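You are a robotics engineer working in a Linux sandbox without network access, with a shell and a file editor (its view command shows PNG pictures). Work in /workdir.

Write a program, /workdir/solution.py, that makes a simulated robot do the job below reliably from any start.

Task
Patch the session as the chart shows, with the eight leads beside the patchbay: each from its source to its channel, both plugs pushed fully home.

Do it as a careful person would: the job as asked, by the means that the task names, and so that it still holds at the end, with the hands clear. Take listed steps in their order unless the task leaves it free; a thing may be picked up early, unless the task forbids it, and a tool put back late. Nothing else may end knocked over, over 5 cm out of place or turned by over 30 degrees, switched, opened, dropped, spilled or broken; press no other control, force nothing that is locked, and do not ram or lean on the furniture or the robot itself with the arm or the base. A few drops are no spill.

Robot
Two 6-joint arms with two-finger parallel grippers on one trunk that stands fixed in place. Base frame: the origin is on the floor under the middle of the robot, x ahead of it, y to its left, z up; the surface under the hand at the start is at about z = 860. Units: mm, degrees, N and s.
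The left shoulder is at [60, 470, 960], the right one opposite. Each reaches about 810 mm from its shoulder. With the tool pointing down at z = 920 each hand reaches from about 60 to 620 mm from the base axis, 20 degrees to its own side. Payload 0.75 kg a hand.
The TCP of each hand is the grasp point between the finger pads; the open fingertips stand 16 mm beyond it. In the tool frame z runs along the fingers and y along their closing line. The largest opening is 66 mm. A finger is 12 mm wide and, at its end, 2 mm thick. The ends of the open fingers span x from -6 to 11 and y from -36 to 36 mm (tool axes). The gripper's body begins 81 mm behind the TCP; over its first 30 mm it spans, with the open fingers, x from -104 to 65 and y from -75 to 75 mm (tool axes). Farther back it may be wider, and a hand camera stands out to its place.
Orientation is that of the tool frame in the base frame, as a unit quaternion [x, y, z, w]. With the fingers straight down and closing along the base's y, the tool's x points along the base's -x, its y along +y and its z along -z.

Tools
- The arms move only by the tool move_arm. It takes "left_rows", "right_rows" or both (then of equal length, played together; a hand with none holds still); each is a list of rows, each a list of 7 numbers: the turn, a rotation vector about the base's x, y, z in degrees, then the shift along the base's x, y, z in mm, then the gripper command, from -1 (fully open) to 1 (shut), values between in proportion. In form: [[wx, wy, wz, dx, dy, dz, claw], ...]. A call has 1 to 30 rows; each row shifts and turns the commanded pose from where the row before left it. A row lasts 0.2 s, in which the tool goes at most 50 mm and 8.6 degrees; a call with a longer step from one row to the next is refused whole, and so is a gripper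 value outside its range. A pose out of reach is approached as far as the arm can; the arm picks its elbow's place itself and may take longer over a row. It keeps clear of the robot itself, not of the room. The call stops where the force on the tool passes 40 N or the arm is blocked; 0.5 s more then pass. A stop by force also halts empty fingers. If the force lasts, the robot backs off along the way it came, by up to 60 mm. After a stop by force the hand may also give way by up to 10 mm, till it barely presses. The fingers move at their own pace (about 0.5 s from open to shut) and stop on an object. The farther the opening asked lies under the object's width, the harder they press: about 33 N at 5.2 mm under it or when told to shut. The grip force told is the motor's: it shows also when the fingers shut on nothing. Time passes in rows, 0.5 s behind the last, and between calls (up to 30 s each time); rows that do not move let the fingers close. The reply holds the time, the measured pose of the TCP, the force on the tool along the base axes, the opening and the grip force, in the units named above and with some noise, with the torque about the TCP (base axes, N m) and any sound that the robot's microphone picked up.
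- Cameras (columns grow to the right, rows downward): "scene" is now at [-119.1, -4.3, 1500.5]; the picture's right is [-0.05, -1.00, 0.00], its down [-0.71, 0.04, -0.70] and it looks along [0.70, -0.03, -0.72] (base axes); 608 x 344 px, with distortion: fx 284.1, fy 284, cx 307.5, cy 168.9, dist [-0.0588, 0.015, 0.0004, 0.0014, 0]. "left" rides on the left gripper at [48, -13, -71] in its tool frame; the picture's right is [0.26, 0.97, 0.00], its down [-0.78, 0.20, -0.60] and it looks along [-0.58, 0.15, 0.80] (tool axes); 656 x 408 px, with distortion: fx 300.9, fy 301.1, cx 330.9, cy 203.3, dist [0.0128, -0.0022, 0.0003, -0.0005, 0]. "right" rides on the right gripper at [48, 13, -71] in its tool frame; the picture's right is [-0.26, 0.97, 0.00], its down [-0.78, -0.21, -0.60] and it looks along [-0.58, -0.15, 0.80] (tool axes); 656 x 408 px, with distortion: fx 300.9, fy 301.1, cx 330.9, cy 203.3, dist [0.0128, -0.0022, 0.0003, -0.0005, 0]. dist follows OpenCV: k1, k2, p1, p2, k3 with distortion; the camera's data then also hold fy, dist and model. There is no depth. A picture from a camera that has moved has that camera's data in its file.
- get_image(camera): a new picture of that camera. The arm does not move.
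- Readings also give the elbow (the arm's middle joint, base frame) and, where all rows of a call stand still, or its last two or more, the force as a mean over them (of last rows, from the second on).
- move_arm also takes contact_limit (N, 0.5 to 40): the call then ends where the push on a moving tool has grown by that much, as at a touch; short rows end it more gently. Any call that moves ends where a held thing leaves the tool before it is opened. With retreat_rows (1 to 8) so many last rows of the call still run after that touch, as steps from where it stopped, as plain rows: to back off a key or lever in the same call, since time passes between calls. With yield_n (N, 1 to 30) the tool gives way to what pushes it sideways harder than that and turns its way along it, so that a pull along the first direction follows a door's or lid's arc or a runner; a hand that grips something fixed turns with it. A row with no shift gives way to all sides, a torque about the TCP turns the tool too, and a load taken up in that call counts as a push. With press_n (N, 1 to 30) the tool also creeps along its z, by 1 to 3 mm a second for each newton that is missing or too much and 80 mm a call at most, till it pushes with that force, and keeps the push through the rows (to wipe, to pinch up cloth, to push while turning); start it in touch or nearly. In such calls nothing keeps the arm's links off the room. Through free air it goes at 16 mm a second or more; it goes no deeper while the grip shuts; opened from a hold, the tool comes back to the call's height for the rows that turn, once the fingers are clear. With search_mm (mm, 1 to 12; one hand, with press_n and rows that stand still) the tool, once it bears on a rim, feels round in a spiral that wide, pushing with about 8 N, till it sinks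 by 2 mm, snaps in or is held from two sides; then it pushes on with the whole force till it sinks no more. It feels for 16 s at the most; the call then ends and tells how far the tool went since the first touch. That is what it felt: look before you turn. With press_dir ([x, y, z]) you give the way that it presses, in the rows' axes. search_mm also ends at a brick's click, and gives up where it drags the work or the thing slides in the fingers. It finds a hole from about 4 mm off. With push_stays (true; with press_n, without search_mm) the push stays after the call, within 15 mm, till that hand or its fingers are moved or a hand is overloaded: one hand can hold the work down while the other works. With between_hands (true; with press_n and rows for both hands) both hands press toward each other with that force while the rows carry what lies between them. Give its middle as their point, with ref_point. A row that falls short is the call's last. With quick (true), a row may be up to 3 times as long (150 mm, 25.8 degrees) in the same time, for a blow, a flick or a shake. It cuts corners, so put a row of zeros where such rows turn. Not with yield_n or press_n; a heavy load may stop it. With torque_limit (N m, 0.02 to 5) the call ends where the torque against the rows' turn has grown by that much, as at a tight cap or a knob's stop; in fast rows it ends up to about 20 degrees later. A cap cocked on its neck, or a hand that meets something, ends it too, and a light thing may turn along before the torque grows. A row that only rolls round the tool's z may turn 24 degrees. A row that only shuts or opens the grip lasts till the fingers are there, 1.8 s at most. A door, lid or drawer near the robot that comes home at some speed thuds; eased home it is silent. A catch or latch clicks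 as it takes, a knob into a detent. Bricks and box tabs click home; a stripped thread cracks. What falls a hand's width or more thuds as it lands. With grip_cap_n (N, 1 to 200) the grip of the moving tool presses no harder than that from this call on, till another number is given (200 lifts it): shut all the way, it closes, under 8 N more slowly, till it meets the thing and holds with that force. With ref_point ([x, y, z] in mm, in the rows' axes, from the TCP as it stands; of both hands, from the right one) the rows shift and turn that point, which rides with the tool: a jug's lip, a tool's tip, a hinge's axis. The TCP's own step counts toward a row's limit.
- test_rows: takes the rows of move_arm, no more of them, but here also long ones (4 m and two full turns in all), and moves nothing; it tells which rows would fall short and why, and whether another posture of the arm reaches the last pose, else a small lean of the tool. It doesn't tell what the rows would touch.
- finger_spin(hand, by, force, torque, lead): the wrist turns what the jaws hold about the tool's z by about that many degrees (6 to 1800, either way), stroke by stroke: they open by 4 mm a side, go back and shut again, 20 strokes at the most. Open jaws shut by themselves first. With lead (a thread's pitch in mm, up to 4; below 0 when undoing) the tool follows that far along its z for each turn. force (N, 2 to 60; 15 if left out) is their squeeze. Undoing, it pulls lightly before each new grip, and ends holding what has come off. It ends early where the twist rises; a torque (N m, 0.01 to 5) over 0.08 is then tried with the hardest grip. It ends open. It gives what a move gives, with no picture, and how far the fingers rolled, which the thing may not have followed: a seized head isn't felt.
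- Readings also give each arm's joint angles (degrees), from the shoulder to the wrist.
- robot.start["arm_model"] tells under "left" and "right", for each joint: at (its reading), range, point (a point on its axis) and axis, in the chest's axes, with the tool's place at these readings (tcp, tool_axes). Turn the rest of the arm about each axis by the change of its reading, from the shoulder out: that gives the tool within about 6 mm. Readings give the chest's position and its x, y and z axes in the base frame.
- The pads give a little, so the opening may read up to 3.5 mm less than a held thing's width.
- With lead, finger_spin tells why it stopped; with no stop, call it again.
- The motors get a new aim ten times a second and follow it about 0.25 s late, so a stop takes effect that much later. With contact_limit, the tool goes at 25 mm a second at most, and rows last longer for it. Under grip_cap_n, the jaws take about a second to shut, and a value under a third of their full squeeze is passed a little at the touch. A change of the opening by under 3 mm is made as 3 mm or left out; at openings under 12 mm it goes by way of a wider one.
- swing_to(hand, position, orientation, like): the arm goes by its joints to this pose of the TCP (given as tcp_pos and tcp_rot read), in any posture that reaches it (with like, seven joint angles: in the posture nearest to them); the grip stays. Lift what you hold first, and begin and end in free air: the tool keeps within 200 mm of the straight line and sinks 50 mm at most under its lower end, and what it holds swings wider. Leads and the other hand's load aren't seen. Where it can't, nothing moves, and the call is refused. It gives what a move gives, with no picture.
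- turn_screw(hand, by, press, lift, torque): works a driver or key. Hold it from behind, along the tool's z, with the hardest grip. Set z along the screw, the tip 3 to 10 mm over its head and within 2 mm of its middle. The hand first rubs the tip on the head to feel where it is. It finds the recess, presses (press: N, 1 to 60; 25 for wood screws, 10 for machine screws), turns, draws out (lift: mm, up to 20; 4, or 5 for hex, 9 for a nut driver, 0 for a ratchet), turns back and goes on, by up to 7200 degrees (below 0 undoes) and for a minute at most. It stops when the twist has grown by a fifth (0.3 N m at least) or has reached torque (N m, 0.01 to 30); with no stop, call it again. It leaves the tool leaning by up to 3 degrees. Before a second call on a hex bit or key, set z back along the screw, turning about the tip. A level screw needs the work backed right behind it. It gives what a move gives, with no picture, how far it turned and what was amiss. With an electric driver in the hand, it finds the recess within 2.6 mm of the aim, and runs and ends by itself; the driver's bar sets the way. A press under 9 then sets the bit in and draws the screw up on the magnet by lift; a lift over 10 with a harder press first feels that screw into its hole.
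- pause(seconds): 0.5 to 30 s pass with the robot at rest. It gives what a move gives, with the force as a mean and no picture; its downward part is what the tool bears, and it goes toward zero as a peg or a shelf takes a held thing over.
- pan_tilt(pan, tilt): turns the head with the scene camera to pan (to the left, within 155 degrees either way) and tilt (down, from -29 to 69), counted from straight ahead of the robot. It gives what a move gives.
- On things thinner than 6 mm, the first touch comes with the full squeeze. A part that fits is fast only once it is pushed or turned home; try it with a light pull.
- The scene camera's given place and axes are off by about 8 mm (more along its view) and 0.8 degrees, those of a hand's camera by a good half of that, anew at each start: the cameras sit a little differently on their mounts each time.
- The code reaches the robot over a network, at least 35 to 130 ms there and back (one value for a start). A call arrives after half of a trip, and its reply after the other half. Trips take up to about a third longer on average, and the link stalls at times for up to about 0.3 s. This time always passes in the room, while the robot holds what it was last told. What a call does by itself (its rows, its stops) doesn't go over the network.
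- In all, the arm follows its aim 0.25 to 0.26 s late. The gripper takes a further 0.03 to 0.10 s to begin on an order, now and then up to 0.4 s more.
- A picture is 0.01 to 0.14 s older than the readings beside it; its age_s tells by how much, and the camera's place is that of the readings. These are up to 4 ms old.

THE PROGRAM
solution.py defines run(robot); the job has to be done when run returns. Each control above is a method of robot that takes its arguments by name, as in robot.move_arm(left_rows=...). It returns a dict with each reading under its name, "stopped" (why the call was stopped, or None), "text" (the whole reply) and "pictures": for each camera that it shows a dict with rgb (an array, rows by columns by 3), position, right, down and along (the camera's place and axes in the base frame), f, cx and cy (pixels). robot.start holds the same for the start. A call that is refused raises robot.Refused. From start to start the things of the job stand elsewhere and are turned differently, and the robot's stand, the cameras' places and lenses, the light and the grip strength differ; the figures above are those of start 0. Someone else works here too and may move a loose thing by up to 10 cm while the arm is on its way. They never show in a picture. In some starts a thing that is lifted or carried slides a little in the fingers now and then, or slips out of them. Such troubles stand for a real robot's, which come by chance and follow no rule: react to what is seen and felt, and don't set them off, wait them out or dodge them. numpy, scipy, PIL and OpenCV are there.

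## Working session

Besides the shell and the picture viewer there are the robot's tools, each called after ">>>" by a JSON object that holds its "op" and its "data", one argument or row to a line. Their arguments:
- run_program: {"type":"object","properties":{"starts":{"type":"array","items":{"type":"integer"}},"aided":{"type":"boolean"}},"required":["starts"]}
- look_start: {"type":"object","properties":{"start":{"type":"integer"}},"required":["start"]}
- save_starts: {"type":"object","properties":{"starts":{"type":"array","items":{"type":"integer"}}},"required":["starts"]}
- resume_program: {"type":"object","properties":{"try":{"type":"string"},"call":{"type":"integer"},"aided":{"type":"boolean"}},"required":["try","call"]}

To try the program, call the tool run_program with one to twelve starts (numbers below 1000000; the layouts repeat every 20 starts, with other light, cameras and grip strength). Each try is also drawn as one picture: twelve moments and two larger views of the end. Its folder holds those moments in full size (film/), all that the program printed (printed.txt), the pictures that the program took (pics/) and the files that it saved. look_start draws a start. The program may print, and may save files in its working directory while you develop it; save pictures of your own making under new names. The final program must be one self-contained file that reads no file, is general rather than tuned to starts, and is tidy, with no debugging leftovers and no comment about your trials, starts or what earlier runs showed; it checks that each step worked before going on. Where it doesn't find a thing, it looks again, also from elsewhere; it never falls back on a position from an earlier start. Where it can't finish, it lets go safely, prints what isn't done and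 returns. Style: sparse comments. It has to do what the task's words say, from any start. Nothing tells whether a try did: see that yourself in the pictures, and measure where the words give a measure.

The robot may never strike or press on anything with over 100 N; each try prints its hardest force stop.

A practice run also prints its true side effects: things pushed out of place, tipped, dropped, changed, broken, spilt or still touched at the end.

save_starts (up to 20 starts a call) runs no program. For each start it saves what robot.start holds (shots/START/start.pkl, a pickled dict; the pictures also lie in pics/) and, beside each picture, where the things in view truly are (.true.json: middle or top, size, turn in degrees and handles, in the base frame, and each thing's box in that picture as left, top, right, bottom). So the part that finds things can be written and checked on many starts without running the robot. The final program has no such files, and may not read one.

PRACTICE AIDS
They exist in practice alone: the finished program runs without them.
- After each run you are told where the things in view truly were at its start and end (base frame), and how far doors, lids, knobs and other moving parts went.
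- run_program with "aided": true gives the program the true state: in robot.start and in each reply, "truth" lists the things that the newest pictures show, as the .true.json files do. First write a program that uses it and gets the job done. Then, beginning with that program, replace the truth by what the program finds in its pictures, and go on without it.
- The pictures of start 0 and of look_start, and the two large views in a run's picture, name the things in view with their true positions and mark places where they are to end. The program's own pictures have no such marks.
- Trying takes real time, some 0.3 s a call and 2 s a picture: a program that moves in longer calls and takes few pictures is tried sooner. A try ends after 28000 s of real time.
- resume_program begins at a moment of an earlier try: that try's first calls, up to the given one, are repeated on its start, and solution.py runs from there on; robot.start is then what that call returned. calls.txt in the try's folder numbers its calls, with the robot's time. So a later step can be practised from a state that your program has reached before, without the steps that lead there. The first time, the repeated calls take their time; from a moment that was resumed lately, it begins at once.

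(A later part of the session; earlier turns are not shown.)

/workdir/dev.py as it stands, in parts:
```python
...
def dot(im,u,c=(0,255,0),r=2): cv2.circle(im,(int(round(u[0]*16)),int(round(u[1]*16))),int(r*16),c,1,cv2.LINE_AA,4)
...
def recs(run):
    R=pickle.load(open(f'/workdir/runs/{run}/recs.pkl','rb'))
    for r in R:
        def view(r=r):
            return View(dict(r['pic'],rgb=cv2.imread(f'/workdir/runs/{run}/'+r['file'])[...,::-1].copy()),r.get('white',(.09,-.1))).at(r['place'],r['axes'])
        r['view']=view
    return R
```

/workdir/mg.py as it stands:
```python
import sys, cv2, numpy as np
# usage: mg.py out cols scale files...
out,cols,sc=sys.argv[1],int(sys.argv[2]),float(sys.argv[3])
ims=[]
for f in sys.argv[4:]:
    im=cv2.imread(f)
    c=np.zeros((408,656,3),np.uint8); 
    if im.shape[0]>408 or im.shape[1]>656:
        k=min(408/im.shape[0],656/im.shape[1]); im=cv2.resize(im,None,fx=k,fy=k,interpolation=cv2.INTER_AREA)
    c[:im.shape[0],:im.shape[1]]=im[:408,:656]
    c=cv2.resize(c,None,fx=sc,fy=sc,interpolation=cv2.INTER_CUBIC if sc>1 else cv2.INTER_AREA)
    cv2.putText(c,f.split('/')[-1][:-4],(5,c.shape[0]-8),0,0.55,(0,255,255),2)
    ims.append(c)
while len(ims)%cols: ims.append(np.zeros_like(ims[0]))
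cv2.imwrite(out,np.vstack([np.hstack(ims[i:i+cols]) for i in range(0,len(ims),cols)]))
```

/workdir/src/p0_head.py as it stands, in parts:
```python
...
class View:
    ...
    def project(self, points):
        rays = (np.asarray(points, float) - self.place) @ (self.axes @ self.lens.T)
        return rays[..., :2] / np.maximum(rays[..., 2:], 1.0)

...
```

>>> {"op": "run_program", "data": {
  "starts": [0,1,7,8],
  "aided": true
}}

```text
start 0: the program ran to its end; ended at 95 s after 46 calls; force stops 0; side effects: patch blue lead b is still touched; patch blue lead b does not stay where it was left; picture: runs/013_start0/film.png
truly, at the start (base frame, mm): red patch lead middle [408.0, 325.0, 863.0]; red patch plug middle [302.0, 308.0, 866.0], turned 110.0 degrees; red patch plug middle [313.0, 274.0, 866.0], turned 109.0 degrees; blue patch lead middle [445.0, -180.0, 863.0]; blue patch plug middle [339.0, -163.0, 866.0], turned 91.0 degrees; blue patch plug middle [340.0, -199.0, 866.0], turned 91.0 degrees; yellow patch lead middle [457.0, 444.0, 863.0]; yellow patch plug middle [351.0, 462.0, 866.0], turned 90.0 degrees; yellow patch plug middle [351.0, 426.0, 866.0], turned 90.0 degrees; green patch lead middle [457.0, -324.0, 863.0]; green patch plug middle [351.0, -306.0, 866.0], turned 90.0 degrees; green patch plug middle [351.0, -342.0, 866.0], turned 90.0 degrees; orange patch lead middle [457.0, 372.0, 865.0]; orange patch plug middle [351.0, 390.0, 866.0], turned 90.0 degrees; orange patch plug middle [351.0, 354.0, 866.0], turned 90.0 degrees; white patch lead middle [455.0, -253.0, 863.0]
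truly, at the end (base frame, mm): red patch lead middle [408.0, 325.0, 863.0]; red patch plug middle [302.0, 308.0, 866.0], turned 110.0 degrees; red patch plug middle [313.0, 274.0, 866.0], turned 109.0 degrees; blue patch lead middle [403.0, -75.0, 941.0]; blue patch plug middle [394.0, -193.0, 867.0], turned -38.0 degrees; blue patch plug middle [325.0, -21.0, 969.0], turned 85.0 degrees; yellow patch lead middle [457.0, 444.0, 863.0]; yellow patch plug middle [351.0, 462.0, 866.0], turned 90.0 degrees; yellow patch plug middle [351.0, 426.0, 866.0], turned 90.0 degrees; green patch lead middle [457.0, -324.0, 863.0]; green patch plug middle [351.0, -306.0, 866.0], turned 90.0 degrees; green patch plug middle [351.0, -342.0, 866.0], turned 90.0 degrees; orange patch lead middle [457.0, 372.0, 865.0]; orange patch plug middle [351.0, 390.0, 866.0], turned 90.0 degrees; orange patch plug middle [351.0, 354.0, 866.0], turned 90.0 degrees; white patch lead middle [455.0, -253.0, 863.0]
cent call last):
  File "solution.py", line 1147, in dev_run
    try: f(dev_job(robot,resume))
         ~^^^^^^^^^^^^^^^^^^^^^^^
  File "solution.py", line 1154, in exp
    for colour in job.order[:2]: job.patch(colour)
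                                 ~~~~~~~~~^^^^^^^^
  File "solution.py", line 1062, in patch
    note("log", "TROUBLE", trouble)  #DEV
    ~~~~^^^^^^^^^^^^^^^^^^^^^^^^^^^
  File "solution.py", line 1100, in note
    if Dev.troubles>=Dev.most: raise RuntimeError('enough troubles')
                               ^^^^^^^^^^^^^^^^^^^^^^^^^^^^^^^^^^^^^
RuntimeError: enough troubles

start 1: the program ran to its end; ended at 112 s after 70 calls; force stops 2, the hardest at 42 N; side effects: none; picture: runs/013_start1/film.png
truly, at the start (base frame, mm): red patch lead middle [429.0, 197.0, 898.0]; red patch plug middle [338.0, 214.0, 866.0], turned 90.0 degrees; red patch plug middle [339.0, 178.0, 866.0], turned 90.0 degrees; blue patch lead middle [447.0, -245.0, 863.0]; blue patch plug middle [338.0, -242.0, 866.0], turned 105.0 degrees; blue patch plug middle [347.0, -277.0, 866.0], turned 105.0 degrees; yellow patch lead middle [407.0, 343.0, 864.0]; yellow patch plug middle [301.0, 362.0, 866.0], turned 89.0 degrees; yellow patch plug middle [301.0, 326.0, 866.0], turned 90.0 degrees; green patch lead middle [407.0, -424.0, 863.0]; green patch plug middle [301.0, -406.0, 866.0], turned 90.0 degrees; green patch plug middle [301.0, -442.0, 866.0], turned 90.0 degrees; orange patch lead middle [398.0, 276.0, 863.0]; orange patch plug middle [290.0, 288.0, 866.0], turned 93.0 degrees; orange patch plug middle [292.0, 252.0, 866.0], turned 93.0 degrees; white patch lead middle [541.0, -343.0, 863.0]
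truly, at the end (base frame, mm): red patch lead middle [429.0, 197.0, 898.0]; red patch plug middle [338.0, 214.0, 866.0], turned 90.0 degrees; red patch plug middle [339.0, 178.0, 866.0], turned 90.0 degrees; blue patch lead middle [358.0, -108.0, 930.0]; blue patch plug middle [389.0, -223.0, 867.0], turned 3.0 degrees; blue patch plug middle [280.0, -83.0, 929.0], turned 83.0 degrees; yellow patch lead middle [407.0, 343.0, 864.0]; yellow patch plug middle [301.0, 362.0, 866.0], turned 89.0 degrees; yellow patch plug middle [301.0, 326.0, 866.0], turned 90.0 degrees; green patch lead middle [407.0, -424.0, 863.0]; green patch plug middle [301.0, -406.0, 866.0], turned 90.0 degrees; green patch plug middle [301.0, -442.0, 866.0], turned 90.0 degrees; orange patch lead middle [398.0, 276.0, 863.0]; orange patch plug middle [290.0, 288.0, 866.0], turned 93.0 degrees; orange patch plug middle [292.0, 252.0, 866.0], turned 93.0 degrees; white patch lead middle [541.0, -343.0, 863.0]
cent call last):
  File "solution.py", line 1147, in dev_run
    try: f(dev_job(robot,resume))
         ~^^^^^^^^^^^^^^^^^^^^^^^
  File "solution.py", line 1154, in exp
    for colour in job.order[:2]: job.patch(colour)
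                                 ~~~~~~~~~^^^^^^^^
  File "solution.py", line 1062, in patch
    note("log", "TROUBLE", trouble)  #DEV
    ~~~~^^^^^^^^^^^^^^^^^^^^^^^^^^^
  File "solution.py", line 1100, in note
    if Dev.troubles>=Dev.most: raise RuntimeError('enough troubles')
                               ^^^^^^^^^^^^^^^^^^^^^^^^^^^^^^^^^^^^^
RuntimeError: enough troubles

start 7: the program ran to its end; ended at 136 s after 80 calls; force stops 0; side effects: patch red lead b is still touched; picture: runs/013_start7/film.png
truly, at the start (base frame, mm): red patch lead middle [374.0, 63.0, 863.0]; red patch plug middle [281.0, 98.0, 866.0], turned 79.0 degrees; red patch plug middle [274.0, 62.0, 866.0], turned 79.0 degrees; blue patch lead middle [383.0, -375.0, 863.0]; blue patch plug middle [278.0, -355.0, 866.0], turned 88.0 degrees; blue patch plug middle [277.0, -391.0, 866.0], turned 88.0 degrees; yellow patch lead middle [407.0, 244.0, 863.0]; yellow patch plug middle [301.0, 262.0, 866.0], turned 90.0 degrees; yellow patch plug middle [301.0, 226.0, 866.0], turned 90.0 degrees; green patch lead middle [377.0, -519.0, 863.0]; green patch plug middle [270.0, -506.0, 866.0], turned 93.0 degrees; green patch plug middle [272.0, -542.0, 866.0], turned 93.0 degrees; orange patch lead middle [402.0, 184.0, 863.0]; orange patch plug middle [294.0, 184.0, 866.0], turned 100.0 degrees; orange patch plug middle [300.0, 149.0, 866.0], turned 100.0 degrees; white patch lead middle [394.0, -447.0, 863.0]
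truly, at the end (base frame, mm): red patch lead middle [227.0, -144.0, 900.0]; red patch plug middle [272.0, -83.0, 976.0], turned 11.0 degrees; blue patch lead middle [383.0, -375.0, 863.0]; blue patch plug middle [278.0, -355.0, 866.0], turned 88.0 degrees; blue patch plug middle [277.0, -391.0, 866.0], turned 88.0 degrees; yellow patch lead middle [407.0, 244.0, 863.0]; yellow patch plug middle [301.0, 262.0, 866.0], turned 90.0 degrees; yellow patch plug middle [301.0, 226.0, 866.0], turned 90.0 degrees; green patch lead middle [377.0, -519.0, 863.0]; green patch plug middle [270.0, -506.0, 866.0], turned 93.0 degrees; green patch plug middle [272.0, -542.0, 866.0], turned 93.0 degrees; orange patch lead middle [402.0, 184.0, 863.0]; orange patch plug middle [294.0, 184.0, 866.0], turned 100.0 degrees; orange patch plug middle [300.0, 149.0, 866.0], turned 100.0 degrees; white patch lead middle [394.0, -447.0, 863.0]; white patch plug middle [287.0, -433.0, 866.0], turned 92.0 degrees
cent call last):
  File "solution.py", line 1147, in dev_run
    try: f(dev_job(robot,resume))
         ~^^^^^^^^^^^^^^^^^^^^^^^
  File "solution.py", line 1154, in exp
    for colour in job.order[:2]: job.patch(colour)
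                                 ~~~~~~~~~^^^^^^^^
  File "solution.py", line 1062, in patch
    note("log", "TROUBLE", trouble)  #DEV
    ~~~~^^^^^^^^^^^^^^^^^^^^^^^^^^^
  File "solution.py", line 1100, in note
    if Dev.troubles>=Dev.most: raise RuntimeError('enough troubles')
                               ^^^^^^^^^^^^^^^^^^^^^^^^^^^^^^^^^^^^^
RuntimeError: enough troubles

start 8: the program ran to its end; ended at 96 s after 46 calls; force stops 0; side effects: patch blue lead b is still touched; picture: runs/013_start8/film.png
truly, at the start (base frame, mm): red patch lead middle [557.0, 249.0, 863.0]; red patch plug middle [451.0, 268.0, 866.0], turned 90.0 degrees; red patch plug middle [451.0, 232.0, 866.0], turned 90.0 degrees; blue patch lead middle [510.0, -201.0, 863.0]; blue patch plug middle [403.0, -195.0, 866.0], turned 96.0 degrees; blue patch plug middle [407.0, -230.0, 866.0], turned 96.0 degrees; yellow patch lead middle [651.0, 404.0, 863.0]; yellow patch plug middle [543.0, 411.0, 866.0], turned 96.0 degrees; yellow patch plug middle [547.0, 376.0, 867.0], turned 95.0 degrees; green patch lead middle [557.0, -374.0, 863.0]; green patch plug middle [451.0, -356.0, 866.0], turned 90.0 degrees; green patch plug middle [451.0, -392.0, 866.0], turned 90.0 degrees; orange patch lead middle [554.0, 345.0, 863.0]; orange patch plug middle [445.0, 345.0, 866.0], turned 102.0 degrees; orange patch plug middle [452.0, 310.0, 866.0], turned 102.0 degrees; white patch lead middle [546.0, -281.0, 863.0]
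truly, at the end (base frame, mm): red patch lead middle [557.0, 249.0, 863.0]; red patch plug middle [451.0, 268.0, 866.0], turned 90.0 degrees; red patch plug middle [451.0, 232.0, 866.0], turned 90.0 degrees; blue patch lead middle [486.0, -94.0, 943.0]; blue patch plug middle [474.0, -213.0, 867.0], turned -48.0 degrees; blue patch plug middle [410.0, -32.0, 966.0], turned 75.0 degrees; yellow patch lead middle [651.0, 404.0, 863.0]; yellow patch plug middle [543.0, 411.0, 866.0], turned 96.0 degrees; yellow patch plug middle [547.0, 376.0, 867.0], turned 95.0 degrees; green patch lead middle [557.0, -374.0, 863.0]; green patch plug middle [451.0, -356.0, 866.0], turned 90.0 degrees; green patch plug middle [451.0, -392.0, 866.0], turned 90.0 degrees; orange patch lead middle [554.0, 345.0, 863.0]; orange patch plug middle [445.0, 345.0, 866.0], turned 102.0 degrees; orange patch plug middle [452.0, 310.0, 866.0], turned 102.0 degrees; white patch lead middle [546.0, -281.0, 863.0]
cent call last):
  File "solution.py", line 1147, in dev_run
    try: f(dev_job(robot,resume))
         ~^^^^^^^^^^^^^^^^^^^^^^^
  File "solution.py", line 1154, in exp
    for colour in job.order[:2]: job.patch(colour)
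                                 ~~~~~~~~~^^^^^^^^
  File "solution.py", line 1062, in patch
    note("log", "TROUBLE", trouble)  #DEV
    ~~~~^^^^^^^^^^^^^^^^^^^^^^^^^^^
  File "solution.py", line 1100, in note
    if Dev.troubles>=Dev.most: raise RuntimeError('enough troubles')
                               ^^^^^^^^^^^^^^^^^^^^^^^^^^^^^^^^^^^^^
RuntimeError: enough troubles
```

```bash
cd /workdir; cut -c1-210 runs/013_start0/log.txt | grep -v "^  File\|^    "
```

```text
[1 2] mv l 8  [ 254.8  417.4 1112.3] F [ 5.3 -2.3  4.7] gap 65.9 0.3   
[2 5] mv r 9  [ 255.3 -418.4 1113.7] F [4.7 3.3 5. ] gap 65.9 0.1   
[3 5] bay [371.3  37.7 910. ] 4.0 0.74
[5 6] mv l 4  [ 315.   338.8 1035.6] F [-5.4  4.5 -3.2] gap 65.9 0.1   
[6 6] mount [ 0.1 -1.1 -1.5]
[7 10] mv l 14  [ 337.   199.8 1028. ] F [-7.4  7.5 -3.3] gap 65.9 0.0   
[8 10]    look l [ -7.  154.4 119.1] marks (44, 4) reach 16.0 moved [ 7.7 -5.4  2.4]
[9 16] mv l 14  [ 310.4  317.  1016.9] F [ 6.5 -4.5  1.9] gap 65.9 0.0   
[10 16]    plugs red [(array([-17., 236., -43.]), -165, 0, 0.49), (array([-26., 271., -43.]), -164, 0, 0.46)]
[11 20] mv l 4  [ 358.8  469.5 1013. ] F [-7.4 -0.3 -2.5] gap 65.9 0.1   
[12 20]    plugs yellow [(array([ 28., 384., -43.]), 176, 0, 0.57), (array([ 30., 421., -43.]), 176, 0, 0.56)]
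[12 20]    plugs orange [(array([ 23., 311., -43.]), 176, 0, 0.57), (array([ 26., 348., -43.]), 176, 0, 0.46)]
[12 20]    plugs purple [(array([123., 507., -43.]), -180, 0, 0.55), (array([123., 471., -43.]), 179, 0, 0.52)]
[14 25] mv r 6  [ 358.6 -267.  1036.3] F [-8.5 -6.9 -4.4] gap 65.9 0.1   
[15 25] mount [-0.2  2.6  2.8]
[16 28] mv r 14  [ 359.1 -126.1 1029. ] F [ -9.4 -11.6  -5.7] gap 65.9 0.0   
[17 28]    look r [ -11.  -167.8  118.2] marks (44, 3) reach 16.0 moved [ 12.4 -10.5   0.7]
[18 32] mv r 14  [ 401.8 -231.6 1018. ] F [13.3  8.8  2.2] gap 65.9 0.1   
[19 32]    plugs blue [(array([ -20., -242.,  -43.]), 177, 0, 0.5)]
[19 32]    plugs green [(array([ -16., -349.,  -43.]), 177, 0, 0.68), (array([ -18., -385.,  -43.]), 177, 0, 0.66)]
[19 32]    plugs white [(array([ -16., -314.,  -43.]), 178, 0, 0.57), (array([ -14., -278.,  -43.]), 177, 0, 0.55)]
[19 32]    plugs pink [(array([ -42., -481.,  -43.]), -177, 0, 0.62), (array([ -44., -444.,  -43.]), -177, 0, 0.61)]
[20 36] mv r 4  [ 408.6 -386.1 1019.7] F [11.9  2.2  1. ] gap 65.9 0.0   
[21 36]    plugs green [(array([ -17., -387.,  -43.]), 176, 0, 0.49)]
[21 36]    plugs pink [(array([ -40., -482.,  -43.]), -177, 0, 0.49), (array([ -43., -446.,  -43.]), -176, 0, 0.44)]
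[21 36] order ('blue', 'red', 'white', 'green', 'orange', 'pink', 'yellow', 'purple') {('source', 1): {1}, ('source', 2): {1}, ('source', 3): {1}, ('source', 4): {1, -1}, ('source', 5): {1, -1}, ('source', 6): 
[21 36] == point
[22 41] mv r 9  [ 358.7 -185.8 1016.4] F [-9.4 -7.7 -4.5] gap 65.9 0.1   
[23 41]    look r [ -13.9 -226.9  105.2] marks (16, 18) reach 15.0 moved [ 0.6  0.2 -0.6]
[23 41]    plugs blue [(array([ -18., -242.,  -43.]), 177, 0, 0.67), (array([ -16., -207.,  -43.]), 177, 0, 0.63)]
[23 41] grasp 1.3 8.94 30 [90.  0.]
[24 44] mv r 11  [ 339.7 -204.2  934. ] F [-0.8  1.7  3.7] gap 43.9 0.1   
[25 44]    plugs blue [(array([ -21., -240.,  -43.]), 177, 0, 0.62)]
[25 44] grasp 3.03 7.21 30 [90.  0.]
[25 44]    tight [39. 36. 27. 18. 13.  4.  1.]
[26 46] mv r 6  [ 357.7 -200.   876. ] F [1.4 1.1 8.2] gap 30.2 0.9   
[26 46] picked at [5.5 0.7 8.5]
[27 48] mv r 1  [ 358.3 -200.8  875.8] F [ 2.6  2.6 10.7] gap 11.9 32.6   
[28 49] mv r 4  [ 359.4 -200.6  951.4] F [ 0.2  0.2 -5.4] gap 11.9 32.7   
[29 49]    held [ 5.3 -0.5 10.6] angle 89.03 side 0.25 q 0.49 tip [ -70.  -238.6   30.4] [([335.0, -148.0, 867.0], 90), ([340.0, -201.0, 942.0], 90)]
[29 49] route [(('channel', 6), ('channel', 1)), (('channel', 3), ('source', 2))]
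[30 55] mv r 27  [310.2 -77.4 941.4] F [ 1.4 -0.2  3.8] gap 11.9 33.1   
[30 55]    tight [22. 15.  7.  7.  7.  7. -2. -2. -2. -2. -2. -3. -3. -3. -3. -2. -2.]
[31 59] mv r 16 {'grip_cap_n': 12} [295.2 -70.  924.8] F [ 0.1 -0.5 13. ] gap 12.2 12.3   
[32 60] mv r 3 {'grip_cap_n': 200} [295.2 -71.4 967.4] F [-0.2 -0.9 -7.4] gap 11.9 33.2   
[33 65] mv r 22  [333.6 -16.8 994.9] F [1.6 0.9 3.1] gap 11.9 33.2   
[34 65]    look r [-25.9 -58.9  85.2] marks (21, 17) reach 16.0 moved [ 3.  -1.2  1.8]
[34 65]    held [ 7.5 -0.4  7.9] angle 49.83 side -0.41 q 0.5 tip [-39.  -79.   29.3] [([345.0, -151.0, 867.0], 90), ([330.0, -24.0, 972.0], 24)]
[34 65] TROUBLE the plug sits askew in the fingers
[35 66] mv r 2  [ 335.2  -15.8 1022.9] F [ 1.3  0.6 -6. ] gap 11.9 32.8   
[35 66] == point blue {} set()
[35 66] route [(('channel', 6), ('channel', 1)), (('channel', 3), ('source', 2))]
[36 72] mv r 21  [293.8 -74.8 940.2] F [-0.3 -0.7  2.8] gap 11.9 33.0   
[36 72]    tight [23. 16.  9. -6. -6. -6. -6. -6. -6. -5.]
[37 74] mv r 9 {'grip_cap_n': 12} [290.7 -66.2 925.8] F [-6.2 -2.7 18.6] gap 12.2 14.3   
[38 75] mv r 3 {'grip_cap_n': 200} [295.2 -70.5 962.8] F [-0.9 -0.6 -6.1] gap 11.9 33.9   
[39 80] mv r 22  [331.2 -11.9 993.8] F [1.3 1.2 3.3] gap 11.9 32.9   
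[40 80]    look r [-27.6 -54.1  84.6] marks (21, 17) reach 14.0 moved [ 1.6 -1.1  1.3]
[40 80]    held [ 7.5 -0.5  8.5] angle 54.88 side -0.28 q 0.47 tip [-43.2 -76.9  30.1] [([386.0, -192.0, 867.0], 88), ([327.0, -20.0, 971.0], 29)]
[40 80] TROUBLE the plug sits askew in the fingers
[41 81] mv r 2  [ 331.8  -11.4 1023.7] F [-0.6 -0.1 -6.2] gap 11.9 33.0   
[41 81] == point blue {} set()
[41 81] route [(('channel', 6), ('channel', 1)), (('channel', 3), ('source', 2))]
[42 86] mv r 21  [296.8 -77.7 939.4] F [0.4 0.9 3.2] gap 11.9 32.7   
[42 86]    tight [23. 16.  9. -5. -5. -5. -6. -6. -5. -5.]
[43 89] mv r 9 {'grip_cap_n': 12} [290.5 -68.3 925.6] F [-6.8 -4.1 18.7] gap 12.2 12.4   
[44 90] mv r 3 {'grip_cap_n': 200} [296.3 -71.  961.6] F [-0.1 -1.1 -6.4] gap 11.9 33.2   
[45 95] mv r 22  [328.7 -12.1 992.6] F [0.9 1.9 3.5] gap 11.9 33.0   
[46 95]    look r [-30.2 -54.   83.1] marks (22, 17) reach 13.0 moved [ 1.  -0.7  1.1]
[46 95]    held [ 7.2 -0.3  9.2] angle 57.52 side -0.36 q 0.48 tip [-46.7 -78.   29.4] [([394.0, -193.0, 867.0], 90), ([325.0, -21.0, 970.0], 33)]
[46 95] TROUBLE the plug sits askew in the fingers
[46 95] Traceback (most recent call last):
<run_path>.Trouble: the plug sits askew in the fingers

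During handling of the above exception, another exception occurred:

Traceback (most recent call last):
RuntimeError: enough troubles

[46 95] real 526.71
```

```bash
cd /workdir && cut -c1-200 runs/013_start7/log.txt | grep -v "^  File\|^    " | tail -n +30
```

```text
[21 34] == point
[22 39] mv l 9  [ 294.4   81.  1015.5] F [-9.4 14.8 -5.9] gap 66.0 0.0   
[23 39]    look l [-14.  229.3 104.2] marks (16, 19) reach 14.0 moved [ 0.1 -1.4 -0.4]
[23 39]    plugs red [(array([-19., 245., -43.]), 170, 0, 0.58), (array([-25., 210., -43.]), 170, 0, 0.56)]
[23 39] grasp 1.24 9.56 30 [90.  0.]
[24 42] mv l 10  [273.1 101.4 935.4] F [ 0.6 -0.7  4. ] gap 44.0 0.1   
[25 42]    plugs red [(array([-21., 242., -43.]), 170, 0, 0.58)]
[25 42] grasp 3.13 7.11 30 [90.  0.]
[25 42]    tight [44. 36. 27. 18. 13.  3.  0.]
[26 45] mv l 6  [295.4  93.7 878.2] F [ 2.2 -4.6 10.5] gap 29.5 0.1   
[26 45] picked at [ 6.2 -1.4  9.7]
[27 46] mv l 1  [295.7  93.2 878.2] F [ 0.5 -1.2  7.7] gap 11.8 33.0   
[28 47] mv l 4  [296.2  93.5 951.8] F [-0.4 -0.8 -6.4] gap 11.8 33.1   
[29 47]    held [ 6.1  0.4 11.1] angle 90.26 side 0.68 q 0.55 tip [-67.6 253.5  29.8] [([282.0, 99.0, 940.0], 90), ([272.0, 59.0, 867.0], 86)]
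[29 47] route [(('source', 1), ('source', 1)), (('channel', 3), ('channel', 3))]
[30 53] mv l 25  [251.6 -31.1 934. ] F [ 10.4 -20.3   2.5] gap 11.8 32.9   
[30 53]    tight [12.  8.  8.  8.  7.  7.  7. -2. -2. -2. -3. -3. -3. -3. -3. -3.]
[31 57] mv l 15 {'grip_cap_n': 12} [235.  -25.  917.7] F [-3.1  1.4 11.1] gap 12.1 14.5   
[32 58] mv l 3 {'grip_cap_n': 200} [240.2 -26.4 961.1] F [-0.5  1.8 -5.2] gap 11.8 33.3   
[33 63] mv l 23  [ 340.5  -15.4 1000. ] F [ 3.4 -3.8  4.5] gap 11.8 33.3   
[34 63]    look l [ 31.5 133.2  87.5] marks (30, 11) reach 15.0 moved [0.2 0.4 0.4]
[34 63]    held [ 3.   0.2 10.2] angle 15.82 side 1.29 q 0.16 tip [ 39.  125.7  27.8] [([335.0, -5.0, 979.0], 64), ([288.0, 55.0, 868.0], 85)]
[35 65] mv l 2  [335.  -16.7 983.5] F [-8.6 14.1 -4.9] gap 11.8 33.0   
[36 65]    look l [ 27.  132.   71.2] marks (20, 25) reach 10.0 moved [ 0.5 -0.3  0.2]
[36 65] T ('source', 1) tip [-1.9 -0.7 10.3] lean [1.1 0.3] ([329.0, -4.0, 966.0], 74)
[37 66] mv l 1  [336.7 -17.1 978.5] F [ 0.  -2.7  3.1] gap 11.8 33.1   
[38 66]    look l [ 29.2 132.1  65.7] marks (19, 26) reach 5.0 moved [ 0.   0.  -0.3]
[38 66] T ('source', 1) tip [ 0.2 -0.4  4.8] lean [1.  0.5] ([331.0, -4.0, 961.0], 74)
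[39 67] mv l 2  [336.3 -16.9 964.7] F [ 2.9 -1.2  4. ] gap 11.8 32.6   
[40 67]    look l [ 28.2 132.   51.9] marks (15, 28) reach 6.0 moved [ 0.1 -0.1  0.3]
[40 67] T ('source', 1) tip [-0.9  0.  -9. ] lean [1. 1.] ([330.0, -4.0, 947.0], 74)
[41 69] mv l 2  [334.9 -13.6 942.2] F [ 0.8 -3.7  3.7] gap 11.8 32.6   
[42 69]    look l [ 26.8 135.4  29.4] marks (13, 24) reach 6.0 moved [-0.1  0.1 -0.4]
[42 69] T ('source', 1) tip [ -3.1   4.9 -31.5] lean [0.3 2.3] ([329.0, 0.0, 925.0], 76)
[43 70] mv l 2  [336.3  -9.9 930.6] F [ 2.7 -3.4 22.4] gap 11.8 32.4   
[44 70]    look l [ 27.7 139.3  18.6] marks (9, 22) reach 6.0 moved [-0.3  0.3  0.7]
[44 70] T ('source', 1) tip [ -2.    9.  -42.2] lean [0.4 2.5] ([330.0, 4.0, 917.0], 86)
[45 71] mv l 3  [336.2 -10.1 930.5] F [ 1.6 -0.7 27.3] gap 11.8 32.9   
[46 71]    look l [ 27.7 139.3  18.7] marks (9, 22) reach 5.0 moved [0.1 0.1 0.1]
[46 71] T ('source', 1) tip [ -2.    9.3 -42.1] lean [0.4 2.8] ([330.0, 4.0, 917.0], 86)
[47 73] mv l 3  [336.3 -10.3 930.4] F [ 4.5 -3.8 34.6] gap 11.8 33.0   
[48 73]    look l [ 27.7 139.3  18.7] marks (9, 22) reach 5.0 moved [-0.1  0.1  0.1]
[48 73] T ('source', 1) tip [ -2.    9.3 -42.1] lean [0.4 2.9] ([330.0, 4.0, 917.0], 86)
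[49 74] mv l 3  [336.4 -10.3 930.4] F [ 4.1 -2.8 34.3] gap 11.8 33.0   
[50 74]    look l [ 27.7 139.3  18.7] marks (9, 22) reach 5.0 moved [0.1 0.1 0. ]
[50 74] T ('source', 1) tip [ -2.    9.5 -42.1] lean [0.4 2.9] ([330.0, 4.0, 917.0], 86)
[51 76] mv l 3  [336.3 -10.1 930.4] F [-2.9  5.8 31.6] gap 11.8 33.0   
[52 76]    look l [ 27.6 139.4  18.8] marks (9, 22) reach 5.0 moved [ 0.1  0.1 -0.1]
[52 76] T ('source', 1) tip [ -1.9   9.3 -42.1] lean [0.5 2.7] ([330.0, 4.0, 917.0], 86)
[53 77] mv l 1  [338.1 -14.5 931.2] F [ 3.  -3.4  6.3] gap 11.8 33.2   
[54 78] mv l 1  [339.6 -14.9 931.4] F [ 5.3 -5.7  7. ] gap 27.6 0.1   
[55 80] mv l 4  [ 328.5   -7.7 1049.8] F [-8.6 14.5 -6.8] gap 27.7 0.1   
[55 80] == point red {('source', 1): 'red'} set()
[56 81] mv l 5  [ 292.7   45.3 1022.5] F [-10.1  18.3  -7.3] gap 65.8 0.0   
[57 81]    look l [-16.7 193.8 110.6] marks (20, 22) reach 12.0 moved [-0.2 -1.1 -0.7]
[57 81]    plugs red [(array([ -9., 208., -43.]), 164, 0, 0.56)]
[57 81] grasp 3.7 8.93 30 [90. 10.]
[58 84] mv l 9  [289.2  77.4 939.1] F [ 1.4 -1.9  3.6] gap 43.7 0.0   
[59 84]    look l [-19.3 228.4  24.6] marks (4, 10) reach 12.0 moved [ 1.3  1.  -0.9]
[59 84]    plugs red [(array([ -8., 207., -43.]), 163, 0, 0.55)]
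[59 84] grasp 3.93 8.7 30 [90. 10.]
[59 84]    tight [28. 23. 16. 10. 10.  6.  2.]
[60 87] mv l 6  [306.6  57.1 886.8] F [-0.1  2.6 11.6] gap 29.0 0.1   
[60 87] picked at [ 4.1  1.1 15.7]
[61 88] mv l 1  [306.7  56.8 883.5] F [-3.4  5.7  5.5] gap 11.9 32.9   
[62 90] mv l 4  [304.1  57.5 954.4] F [ 0.3  0.8 -6.7] gap 11.9 33.1   
[63 90]    look l [ -4.7 208.7  40.6] marks (8, 9) reach 10.0 moved [ 0.5  0.4 -0.1]
[63 90]    held [ 4.7  0.5 13.9] angle 87.3 side 0.69 q 0.52 tip [-57.4 223.1  24.2] [([330.0, -6.0, 917.0], 90), ([289.0, 62.0, 938.0], 88)]
[63 90] route [(('source', 1), ('source', 1)), (('channel', 3), ('channel', 3))]
[64 96] mv l 25  [244.7 -35.7 933.3] F [  7.3 -19.3   2.2] gap 11.9 33.8   
[65 99] mv l 15 {'grip_cap_n': 12} [230.4 -23.8 917.8] F [-3.1  0.   7.5] gap 12.2 14.4   
[66 100] mv l 3 {'grip_cap_n': 200} [242.8 -24.1 967. ] F [-1.   1.4 -6.1] gap 11.8 33.1   
[67 106] mv l 22  [273.7 -90.7 997.7] F [  8.3 -17.8   1.6] gap 11.8 33.4   
[68 106]    look l [-34.   56.5  85.2] marks (21, 19) reach 14.0 moved [0.1 0.2 0.2]
[68 106]    held [ 4.6  0.2 13.9] angle 84.69 side -0.14 q 0.5 tip [-50.6  94.5  45.4] [([186.0, -140.0, 776.0], 71), ([271.0, -82.0, 975.0], 61)]
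[68 106] TROUBLE the plug sits askew in the fingers
[69 107] mv l 1  [ 273.5  -90.8 1035.3] F [-8.  16.5 -6.1] gap 11.8 33.2   
[69 107] == point red {('source', 1): 'red'} set()
[69 107] route [(('source', 1), ('source', 1)), (('channel', 3), ('channel', 3))]
[70 111] mv l 18  [246.4 -31.1 937.3] F [  6.  -16.2   1.9] gap 11.8 33.2   
[71 114] mv l 11 {'grip_cap_n': 12} [230.2 -25.4 916.9] F [-4.9 -0.7  7.5] gap 12.2 14.9   
[72 115] mv l 3 {'grip_cap_n': 200} [243.1 -24.4 964.8] F [-1.1  0.3 -6.5] gap 11.8 32.7   
[73 120] mv l 22  [274.7 -91.6 998. ] F [  8.6 -20.7   2.7] gap 11.8 33.4   
[74 120]    look l [-32.9  55.7  85.4] marks (22, 17) reach 13.0 moved [-0.  -0.   0.2]
[74 120]    held [ 5.3  0.1 12.7] angle 86.2 side 0.51 q 0.45 tip [-49.8  95.5  47.4] [([183.0, -144.0, 771.0], 67), ([272.0, -83.0, 975.0], 60)]
[74 120] TROUBLE the plug sits askew in the fingers
[75 122] mv l 1  [ 273.7  -92.1 1035.3] F [-7.7 17.8 -7. ] gap 11.8 33.1   
[75 122] == point red {('source', 1): 'red'} set()
[75 122] route [(('source', 1), ('source', 1)), (('channel', 3), ('channel', 3))]
[76 126] mv l 18  [246.7 -30.4 936.2] F [  6.5 -17.2   1.2] gap 11.8 33.0   
[77 129] mv l 15 {'grip_cap_n': 12} [230.2 -25.7 916.3] F [-5.2  0.4  6.5] gap 12.1 14.5   
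[78 131] mv l 3 {'grip_cap_n': 200} [243.4 -25.9 963.1] F [-0.4  1.1 -6.4] gap 11.8 32.8   
[79 136] mv l 22  [274.8 -91.  999.2] F [  7.  -19.5   2.6] gap 11.8 33.1   
[80 136]    look l [-32.9  56.1  86.5] marks (23, 16) reach 13.0 moved [-0.1 -0.2  0.1]
[80 136]    held [ 5.5  0.1 12.3] angle 84.87 side 0.37 q 0.44 tip [-50.   95.6  47.9] [([184.0, -145.0, 768.0], 62), ([272.0, -83.0, 976.0], 59)]
[80 136] TROUBLE the plug sits askew in the fingers
[80 136] Traceback (most recent call last):
<run_path>.Trouble: the plug sits askew in the fingers

During handling of the above exception, another exception occurred:

Traceback (most recent call last):
RuntimeError: enough troubles

[80 136] real 763.56
```

View /workdir/runs/013_start7/film.png

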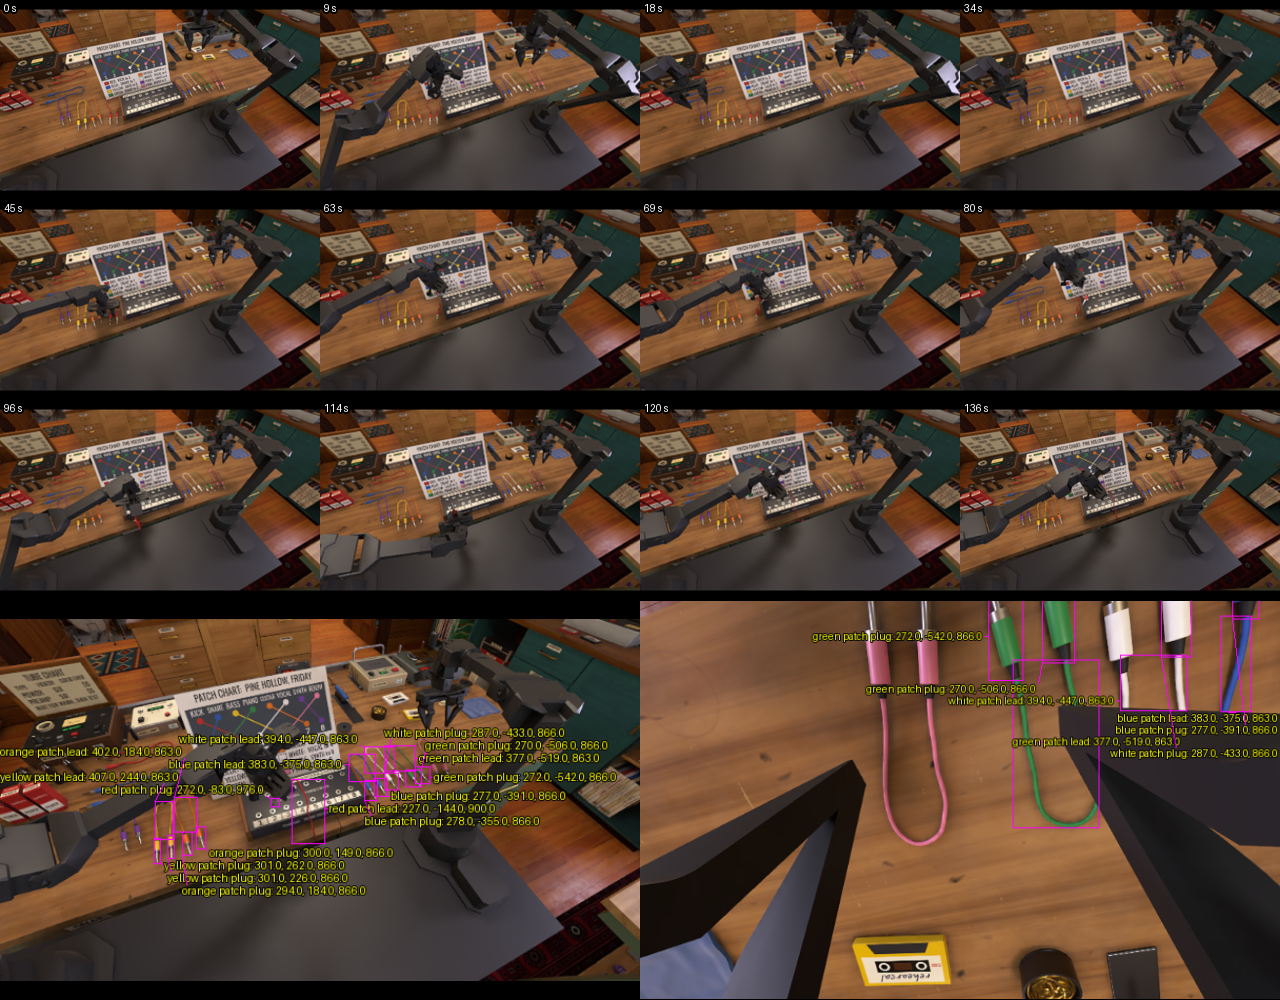

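```bash
cd /workdir && ls runs/013_start0/film runs/013_start8/film; for s in 1 8; do echo == $s; cut -c1-190 runs/013_start$s/log.txt | grep -E "held|TROUBLE|grip_cap|picked|stopp|force" | head -24; done; python3 - <<'E'
from dev import *
R=[r for r in recs('013_start0') if r['kind']=='look' and r['file'][-5]=='l'][0]; v=R['view']()
im=cv2.resize(v.rgb,None,fx=2,fy=2,interpolation=cv2.INTER_CUBIC)
for y in range(-175,176,5):
    for x,z,c in ((-70,0,(0,255,0)),(70,0,(0,255,0)),(-70,-50,(255,0,0))): dot(im,v.project([x,y,z])*2+.5,c,1)
for x in range(-70,71,5):
    for y,z,c in ((175,0,(0,255,0)),(157,0,(0,255,255)),(175,-50,(255,0,0))): dot(im,v.project([x,y,z])*2+.5,c,1)
cv2.imwrite('v/a.png',im[...,::-1])
E
```

```text
runs/013_start0/film:
00_0s.png
01_5s.png
02_16s.png
03_23s.png
04_28s.png
05_44s.png
06_55s.png
07_65s.png
08_71s.png
09_80s.png
10_95s.png
11_95s.png

runs/013_start8/film:
00_0s.png
01_4s.png
02_19s.png
03_27s.png
04_35s.png
05_46s.png
06_54s.png
07_65s.png
08_71s.png
09_81s.png
10_96s.png
11_96s.png
== 1
[26 46] picked at [ 3.5 -1.2 13.6]
[29 48]    held [ 1.9 -0.2 16.1] angle 100.36 side -0.34 q 0.52 tip [  12.1 -253.5   29.1] [([336.0, -237.0, 866.0], 90), ([346.0, -274.0, 941.0], 90)]
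[31 58] mv r 16 {'grip_cap_n': 12} [ 235.  -140.2  921.7] F [-1.1  1.2  9.1] gap 12.2 11.8   
[32 60] mv r 3 {'grip_cap_n': 200} [ 237.3 -139.4  971.2] F [-0.3 -1.1 -5.3] gap 11.8 33.2   
[34 64]    held [ 4.8 -0.1  9.8] angle 56.11 side 0.49 q 0.53 tip [-46.7 -87.7  31.7] [([382.0, -244.0, 867.0], 90), ([272.0, -97.0, 972.0], 25)]
[34 64] TROUBLE the plug sits askew in the fingers
[37 73] mv r 12 {'grip_cap_n': 12} [ 237.1 -138.7  918.6] F [-3.2 -2.2 14.7] gap 12.2 12.6   
[38 74] mv r 3 {'grip_cap_n': 200} [ 240.5 -137.3  963.9] F [ 0.4 -0.4 -7.4] gap 11.8 33.2   
[40 79]    held [ 5.2 -0.1  9.5] angle 41.67 side -0.07 q 0.53 tip [-39.2 -71.9  24.6] [([387.0, -224.0, 867.0], 90), ([275.0, -90.0, 969.0], 14)]
[62 99] mv r 6  [ 392.6 -220.   901.7] F [ 1.3  1.1 -1.8] gap 21.8 0.2 stopped in row 6 (right hand): the force on the tool passed its limit at 42 N (the readings are from after the stop); t
[62 99] TROUBLE the arm was stopped
[70 112] mv r 6  [ 385.3 -218.4  905.3] F [ 2.4  2.7 -4.4] gap 21.8 0.0 stopped in row 6 (right hand): the force on the tool passed its limit at 41 N (the readings are from after the stop); 
[70 112] TROUBLE the arm was stopped
    raise Trouble("the arm was stopped")
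<run_path>.Trouble: the arm was stopped
    note("log", "TROUBLE", trouble)  #DEV
== 8
[26 46] picked at [6.5 2.3 9.3]
[29 48]    held [ 5.3 -0.1 10.9] angle 89.29 side 0.5 q 0.55 tip [ -71.9 -260.4   32.1] [([402.0, -187.0, 867.0], 90), ([411.0, -232.0, 943.0], 90)]
[31 59] mv r 16 {'grip_cap_n': 12} [379.3 -85.1 924.1] F [-0.3 -0.5 11.3] gap 12.4 11.4   
[32 60] mv r 3 {'grip_cap_n': 200} [378.7 -83.2 967.3] F [ 1.1  0.8 -6.5] gap 12.0 33.1   
[34 65]    held [ 7.2 -0.   7.5] angle 55.61 side -1.29 q 0.51 tip [-45.3 -81.1  32. ] [([432.0, -180.0, 867.0], 90), ([414.0, -38.0, 972.0], 30)]
[34 65] TROUBLE the plug sits askew in the fingers
[37 74] mv r 12 {'grip_cap_n': 12} [376.1 -79.2 925.1] F [-9.2 -7.1 18.4] gap 12.0 13.6   
[38 76] mv r 3 {'grip_cap_n': 200} [381.8 -81.  962.8] F [-0.3 -0.6 -6.2] gap 12.0 33.1   
[40 81]    held [ 7.2 -0.1  7.6] angle 54.86 side -0.92 q 0.5 tip [-48.2 -74.5  30.1] [([459.0, -212.0, 867.0], 87), ([411.0, -32.0, 971.0], 29)]
[40 81] TROUBLE the plug sits askew in the fingers
[43 89] mv r 8 {'grip_cap_n': 12} [381.6 -80.  925.1] F [-5.9 -5.6 17.5] gap 12.0 14.1   
[44 90] mv r 3 {'grip_cap_n': 200} [383.3 -80.1 964.9] F [-1.   0.3 -6. ] gap 12.0 33.1   
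[46 96]    held [7.2 0.  7.5] angle 55.02 side -0.62 q 0.53 tip [-49.  -74.8  26.3] [([474.0, -213.0, 867.0], 86), ([410.0, -32.0, 966.0], 30)]
[46 96] TROUBLE the plug sits askew in the fingers
    note("log", "TROUBLE", trouble)  #DEV
```

View /workdir/v/a.png

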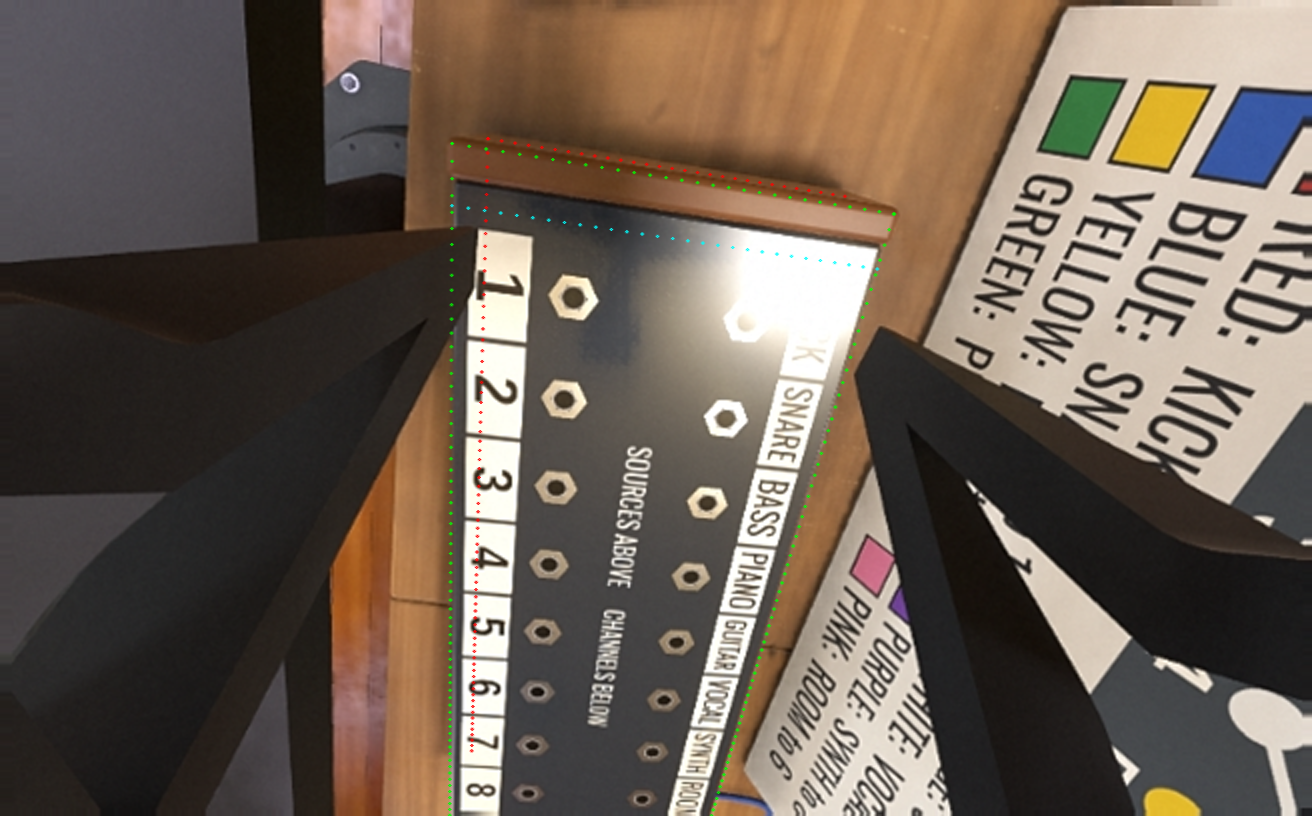

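```bash
cd /workdir && sed -n '/^\[40 /,/^\[70 /p' runs/013_start1/log.txt | cut -c1-200; python3 mg.py v/a.png 2 1 runs/013_start0/im/0025_r.png runs/013_start7/im/0025_l.png runs/013_start1/im/0059_r.png runs/013_start1/im/0061_r.png; ls runs/013_start1/im | tail -12
```

```text
[40 79]    look r [-33.1 -59.4  83.5] marks (24, 16) reach 12.0 moved [ 1.  -0.7  1.7]
[40 79]    held [ 5.2 -0.1  9.5] angle 41.67 side -0.07 q 0.53 tip [-39.2 -71.9  24.6] [([387.0, -224.0, 867.0], 90), ([275.0, -90.0, 969.0], 14)]
[41 81] mv r 3  [279.1 -88.9 977. ] F [ 2.9  8.9 -0.9] gap 11.8 32.6   
[42 81]    look r [-29.5 -61.6  69.8] marks (21, 17) reach 10.0 moved [ 0.3 -1.1  0.8]
[42 81] T ('channel', 6) tip [ 1.3 -2.6  9. ] lean [-0.3 -0.1] ([281.0, -86.0, 956.0], 2)
[43 82] mv r 1  [277.2 -86.6 970.2] F [ 2.  -1.7  4.1] gap 11.8 32.9   
[44 82]    look r [-31.5 -59.3  62.9] marks (22, 16) reach 5.0 moved [-0.1  0.1  0.2]
[44 82] T ('channel', 6) tip [ 0.  -0.2  2.1] lean [ 0.3 -0. ] ([280.0, -84.0, 949.0], 2)
[45 84] mv r 2  [277.9 -85.6 965.4] F [-2.6 -5.4  9.6] gap 11.8 32.9   
[46 84]    look r [-30.7 -58.1  58.3] marks (19, 16) reach 5.0 moved [ 0.  -0.5  0.1]
[46 84] T ('channel', 6) tip [ 0.5  1.7 -2.5] lean [0.1 0.7] ([280.0, -83.0, 944.0], 1)
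[47 85] mv r 1  [278.5 -85.1 972.9] F [-1.2  1.3 -5.5] gap 11.8 33.2   
[48 85]    look r [-30.2 -58.   66.2] marks (20, 17) reach 5.0 moved [-0.1  0.4 -0.1]
[48 85] T ('channel', 6) tip [1.2 1.2 5.4] lean [0.3 0.1] ([281.0, -82.0, 952.0], 1)
[49 86] mv r 1  [277.7 -86.7 971.4] F [ 7.2  7.  -0.9] gap 11.8 33.0   
[50 86]    look r [-31.  -59.5  64.1] marks (22, 17) reach 5.0 moved [ 0.2 -0.2  0.3]
[50 86] T ('channel', 6) tip [ 0.2 -0.5  3.2] lean [ 0.  -0.1] ([280.0, -84.0, 950.0], 0)
[51 87] mv r 2  [277.5 -86.3 959.5] F [0.  1.4 4.7] gap 11.8 33.3   
[52 87]    look r [-31.2 -59.1  52.2] marks (22, 12) reach 5.0 moved [-0.  -0.1  0.2]
[52 87] T ('channel', 6) tip [-0.4 -0.1 -8.7] lean [-0.3 -0.1] ([280.0, -84.0, 938.0], 1)
[53 88] mv r 2  [277.4 -86.9 950.3] F [ 0.7 -1.  12.2] gap 11.8 33.4   
[54 88]    look r [-31.2 -59.4  42.9] marks (19, 9) reach 5.0 moved [-0.1 -0.   0. ]
[54 88] T ('channel', 6) tip [ -0.1  -0.3 -18. ] lean [-0.1 -0. ] ([280.0, -84.0, 929.0], 2)
[55 89] mv r 1  [277.5 -86.8 950.3] F [-1.3 -1.8  4.8] gap 11.8 32.7   
[56 91] mv r 1  [277.  -87.1 949.9] F [-2.5 -1.  -1.7] gap 27.8 0.1   
[57 93] mv r 4  [ 258.9 -117.  1048.1] F [ 2.4 -1.  -5.9] gap 27.8 0.1   
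[57 93] == point blue {('channel', 6): 'blue'} set()
[58 94] mv r 6  [ 330.1 -268.8 1012.5] F [-7.  -4.5 -2.8] gap 65.9 0.0   
[59 94]    look r [  29.5 -237.7  103.8] marks (20, 29) reach 10.0 moved [-0.3  0.7 -1.1]
[59 94]    plugs blue [(array([  84., -178.,  -43.]), -86, 0, 0.51)]
[59 94] grasp 25.99 -11.32 22 [90. 10.]
[59 94]    tight [52. 42. 37. 34. 26. 17.  5. -6.]
[60 97] mv r 7  [ 373.9 -227.6  931.6] F [-0.3 -0.1  3. ] gap 43.8 0.1   
[61 97]    look r [  70.3 -193.8   21.1] marks (13, 7) reach 10.0 moved [-0.8  1.3 -0.8]
[61 97]    plugs blue [(array([  84., -177.,  -43.]), -85, 0, 0.6)]
[61 97] grasp 25.68 -11.0 22 [90. 10.]
[61 97]    tight [  6.   2.  -3.  -7.  -9. -15. -20.]
[62 99] mv r 6  [ 392.6 -220.   901.7] F [ 1.3  1.1 -1.8] gap 21.8 0.2 stopped in row 6 (right hand): the force on the tool passed its limit at 42 N (the readings are from after the stop); the command
[62 99] TROUBLE the arm was stopped
[62 99]    tight [-11.  -1.   9.  19.]
[63 101] mv r 3  [ 393.8 -217.5 1005. ] F [-0.1  2.1 -5.4] gap 29.8 0.1   
[63 101] == point blue {('channel', 6): 'blue'} set()
[64 104] mv r 13  [ 348.  -211.7 1011.8] F [ 4.1  2.9 -2.7] gap 65.9 0.1   
[65 104]    look r [  45.5 -181.7  104.3] marks (5, 2) reach 11.0 moved [ 0.3 -1.8  0.7]
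[65 104]    tight [28. 20. 13.  8.  4.  2.  2.  3.  5.  9. 13. 19. 26. 32.]
[66 108] mv r 13  [ 410.6 -318.4 1013.9] F [-8.9 -3.3 -3. ] gap 65.9 0.0   
[67 108]    look r [ 112.2 -282.5  104.9] marks (23, 29) reach 11.0 moved [-0.9  1.5 -0.8]
[67 108]    plugs blue [(array([  84., -178.,  -43.]), -85, 0, 0.57)]
[67 108] grasp 25.9 -11.22 22 [90. 10.]
[67 108]    tight [25. 20.  9. 16.  5. -6.]
[68 110] mv r 5  [ 375.6 -227.8  934.3] F [0.7 0.4 2.9] gap 43.8 0.1   
[69 110]    look r [  72.1 -193.6   23.8] marks (13, 7) reach 10.0 moved [-0.4  0.8 -0.7]
[69 110]    plugs blue [(array([  84., -177.,  -43.]), -85, 0, 0.6)]
[69 110] grasp 25.82 -11.14 22 [90. 10.]
[69 110]    tight [  5.   1.  -3.  -7.  -9. -15. -20.]
[70 112] mv r 6  [ 385.3 -218.4  905.3] F [ 2.4  2.7 -4.4] gap 21.8 0.0 stopped in row 6 (right hand): the force on the tool passed its limit at 41 N (the readings are from after the stop); the comman
0042_r.png
0044_r.png
0046_r.png
0048_r.png
0050_r.png
0052_r.png
0054_r.png
0059_r.png
0061_r.png
0065_r.png
0067_r.png
0069_r.png
```

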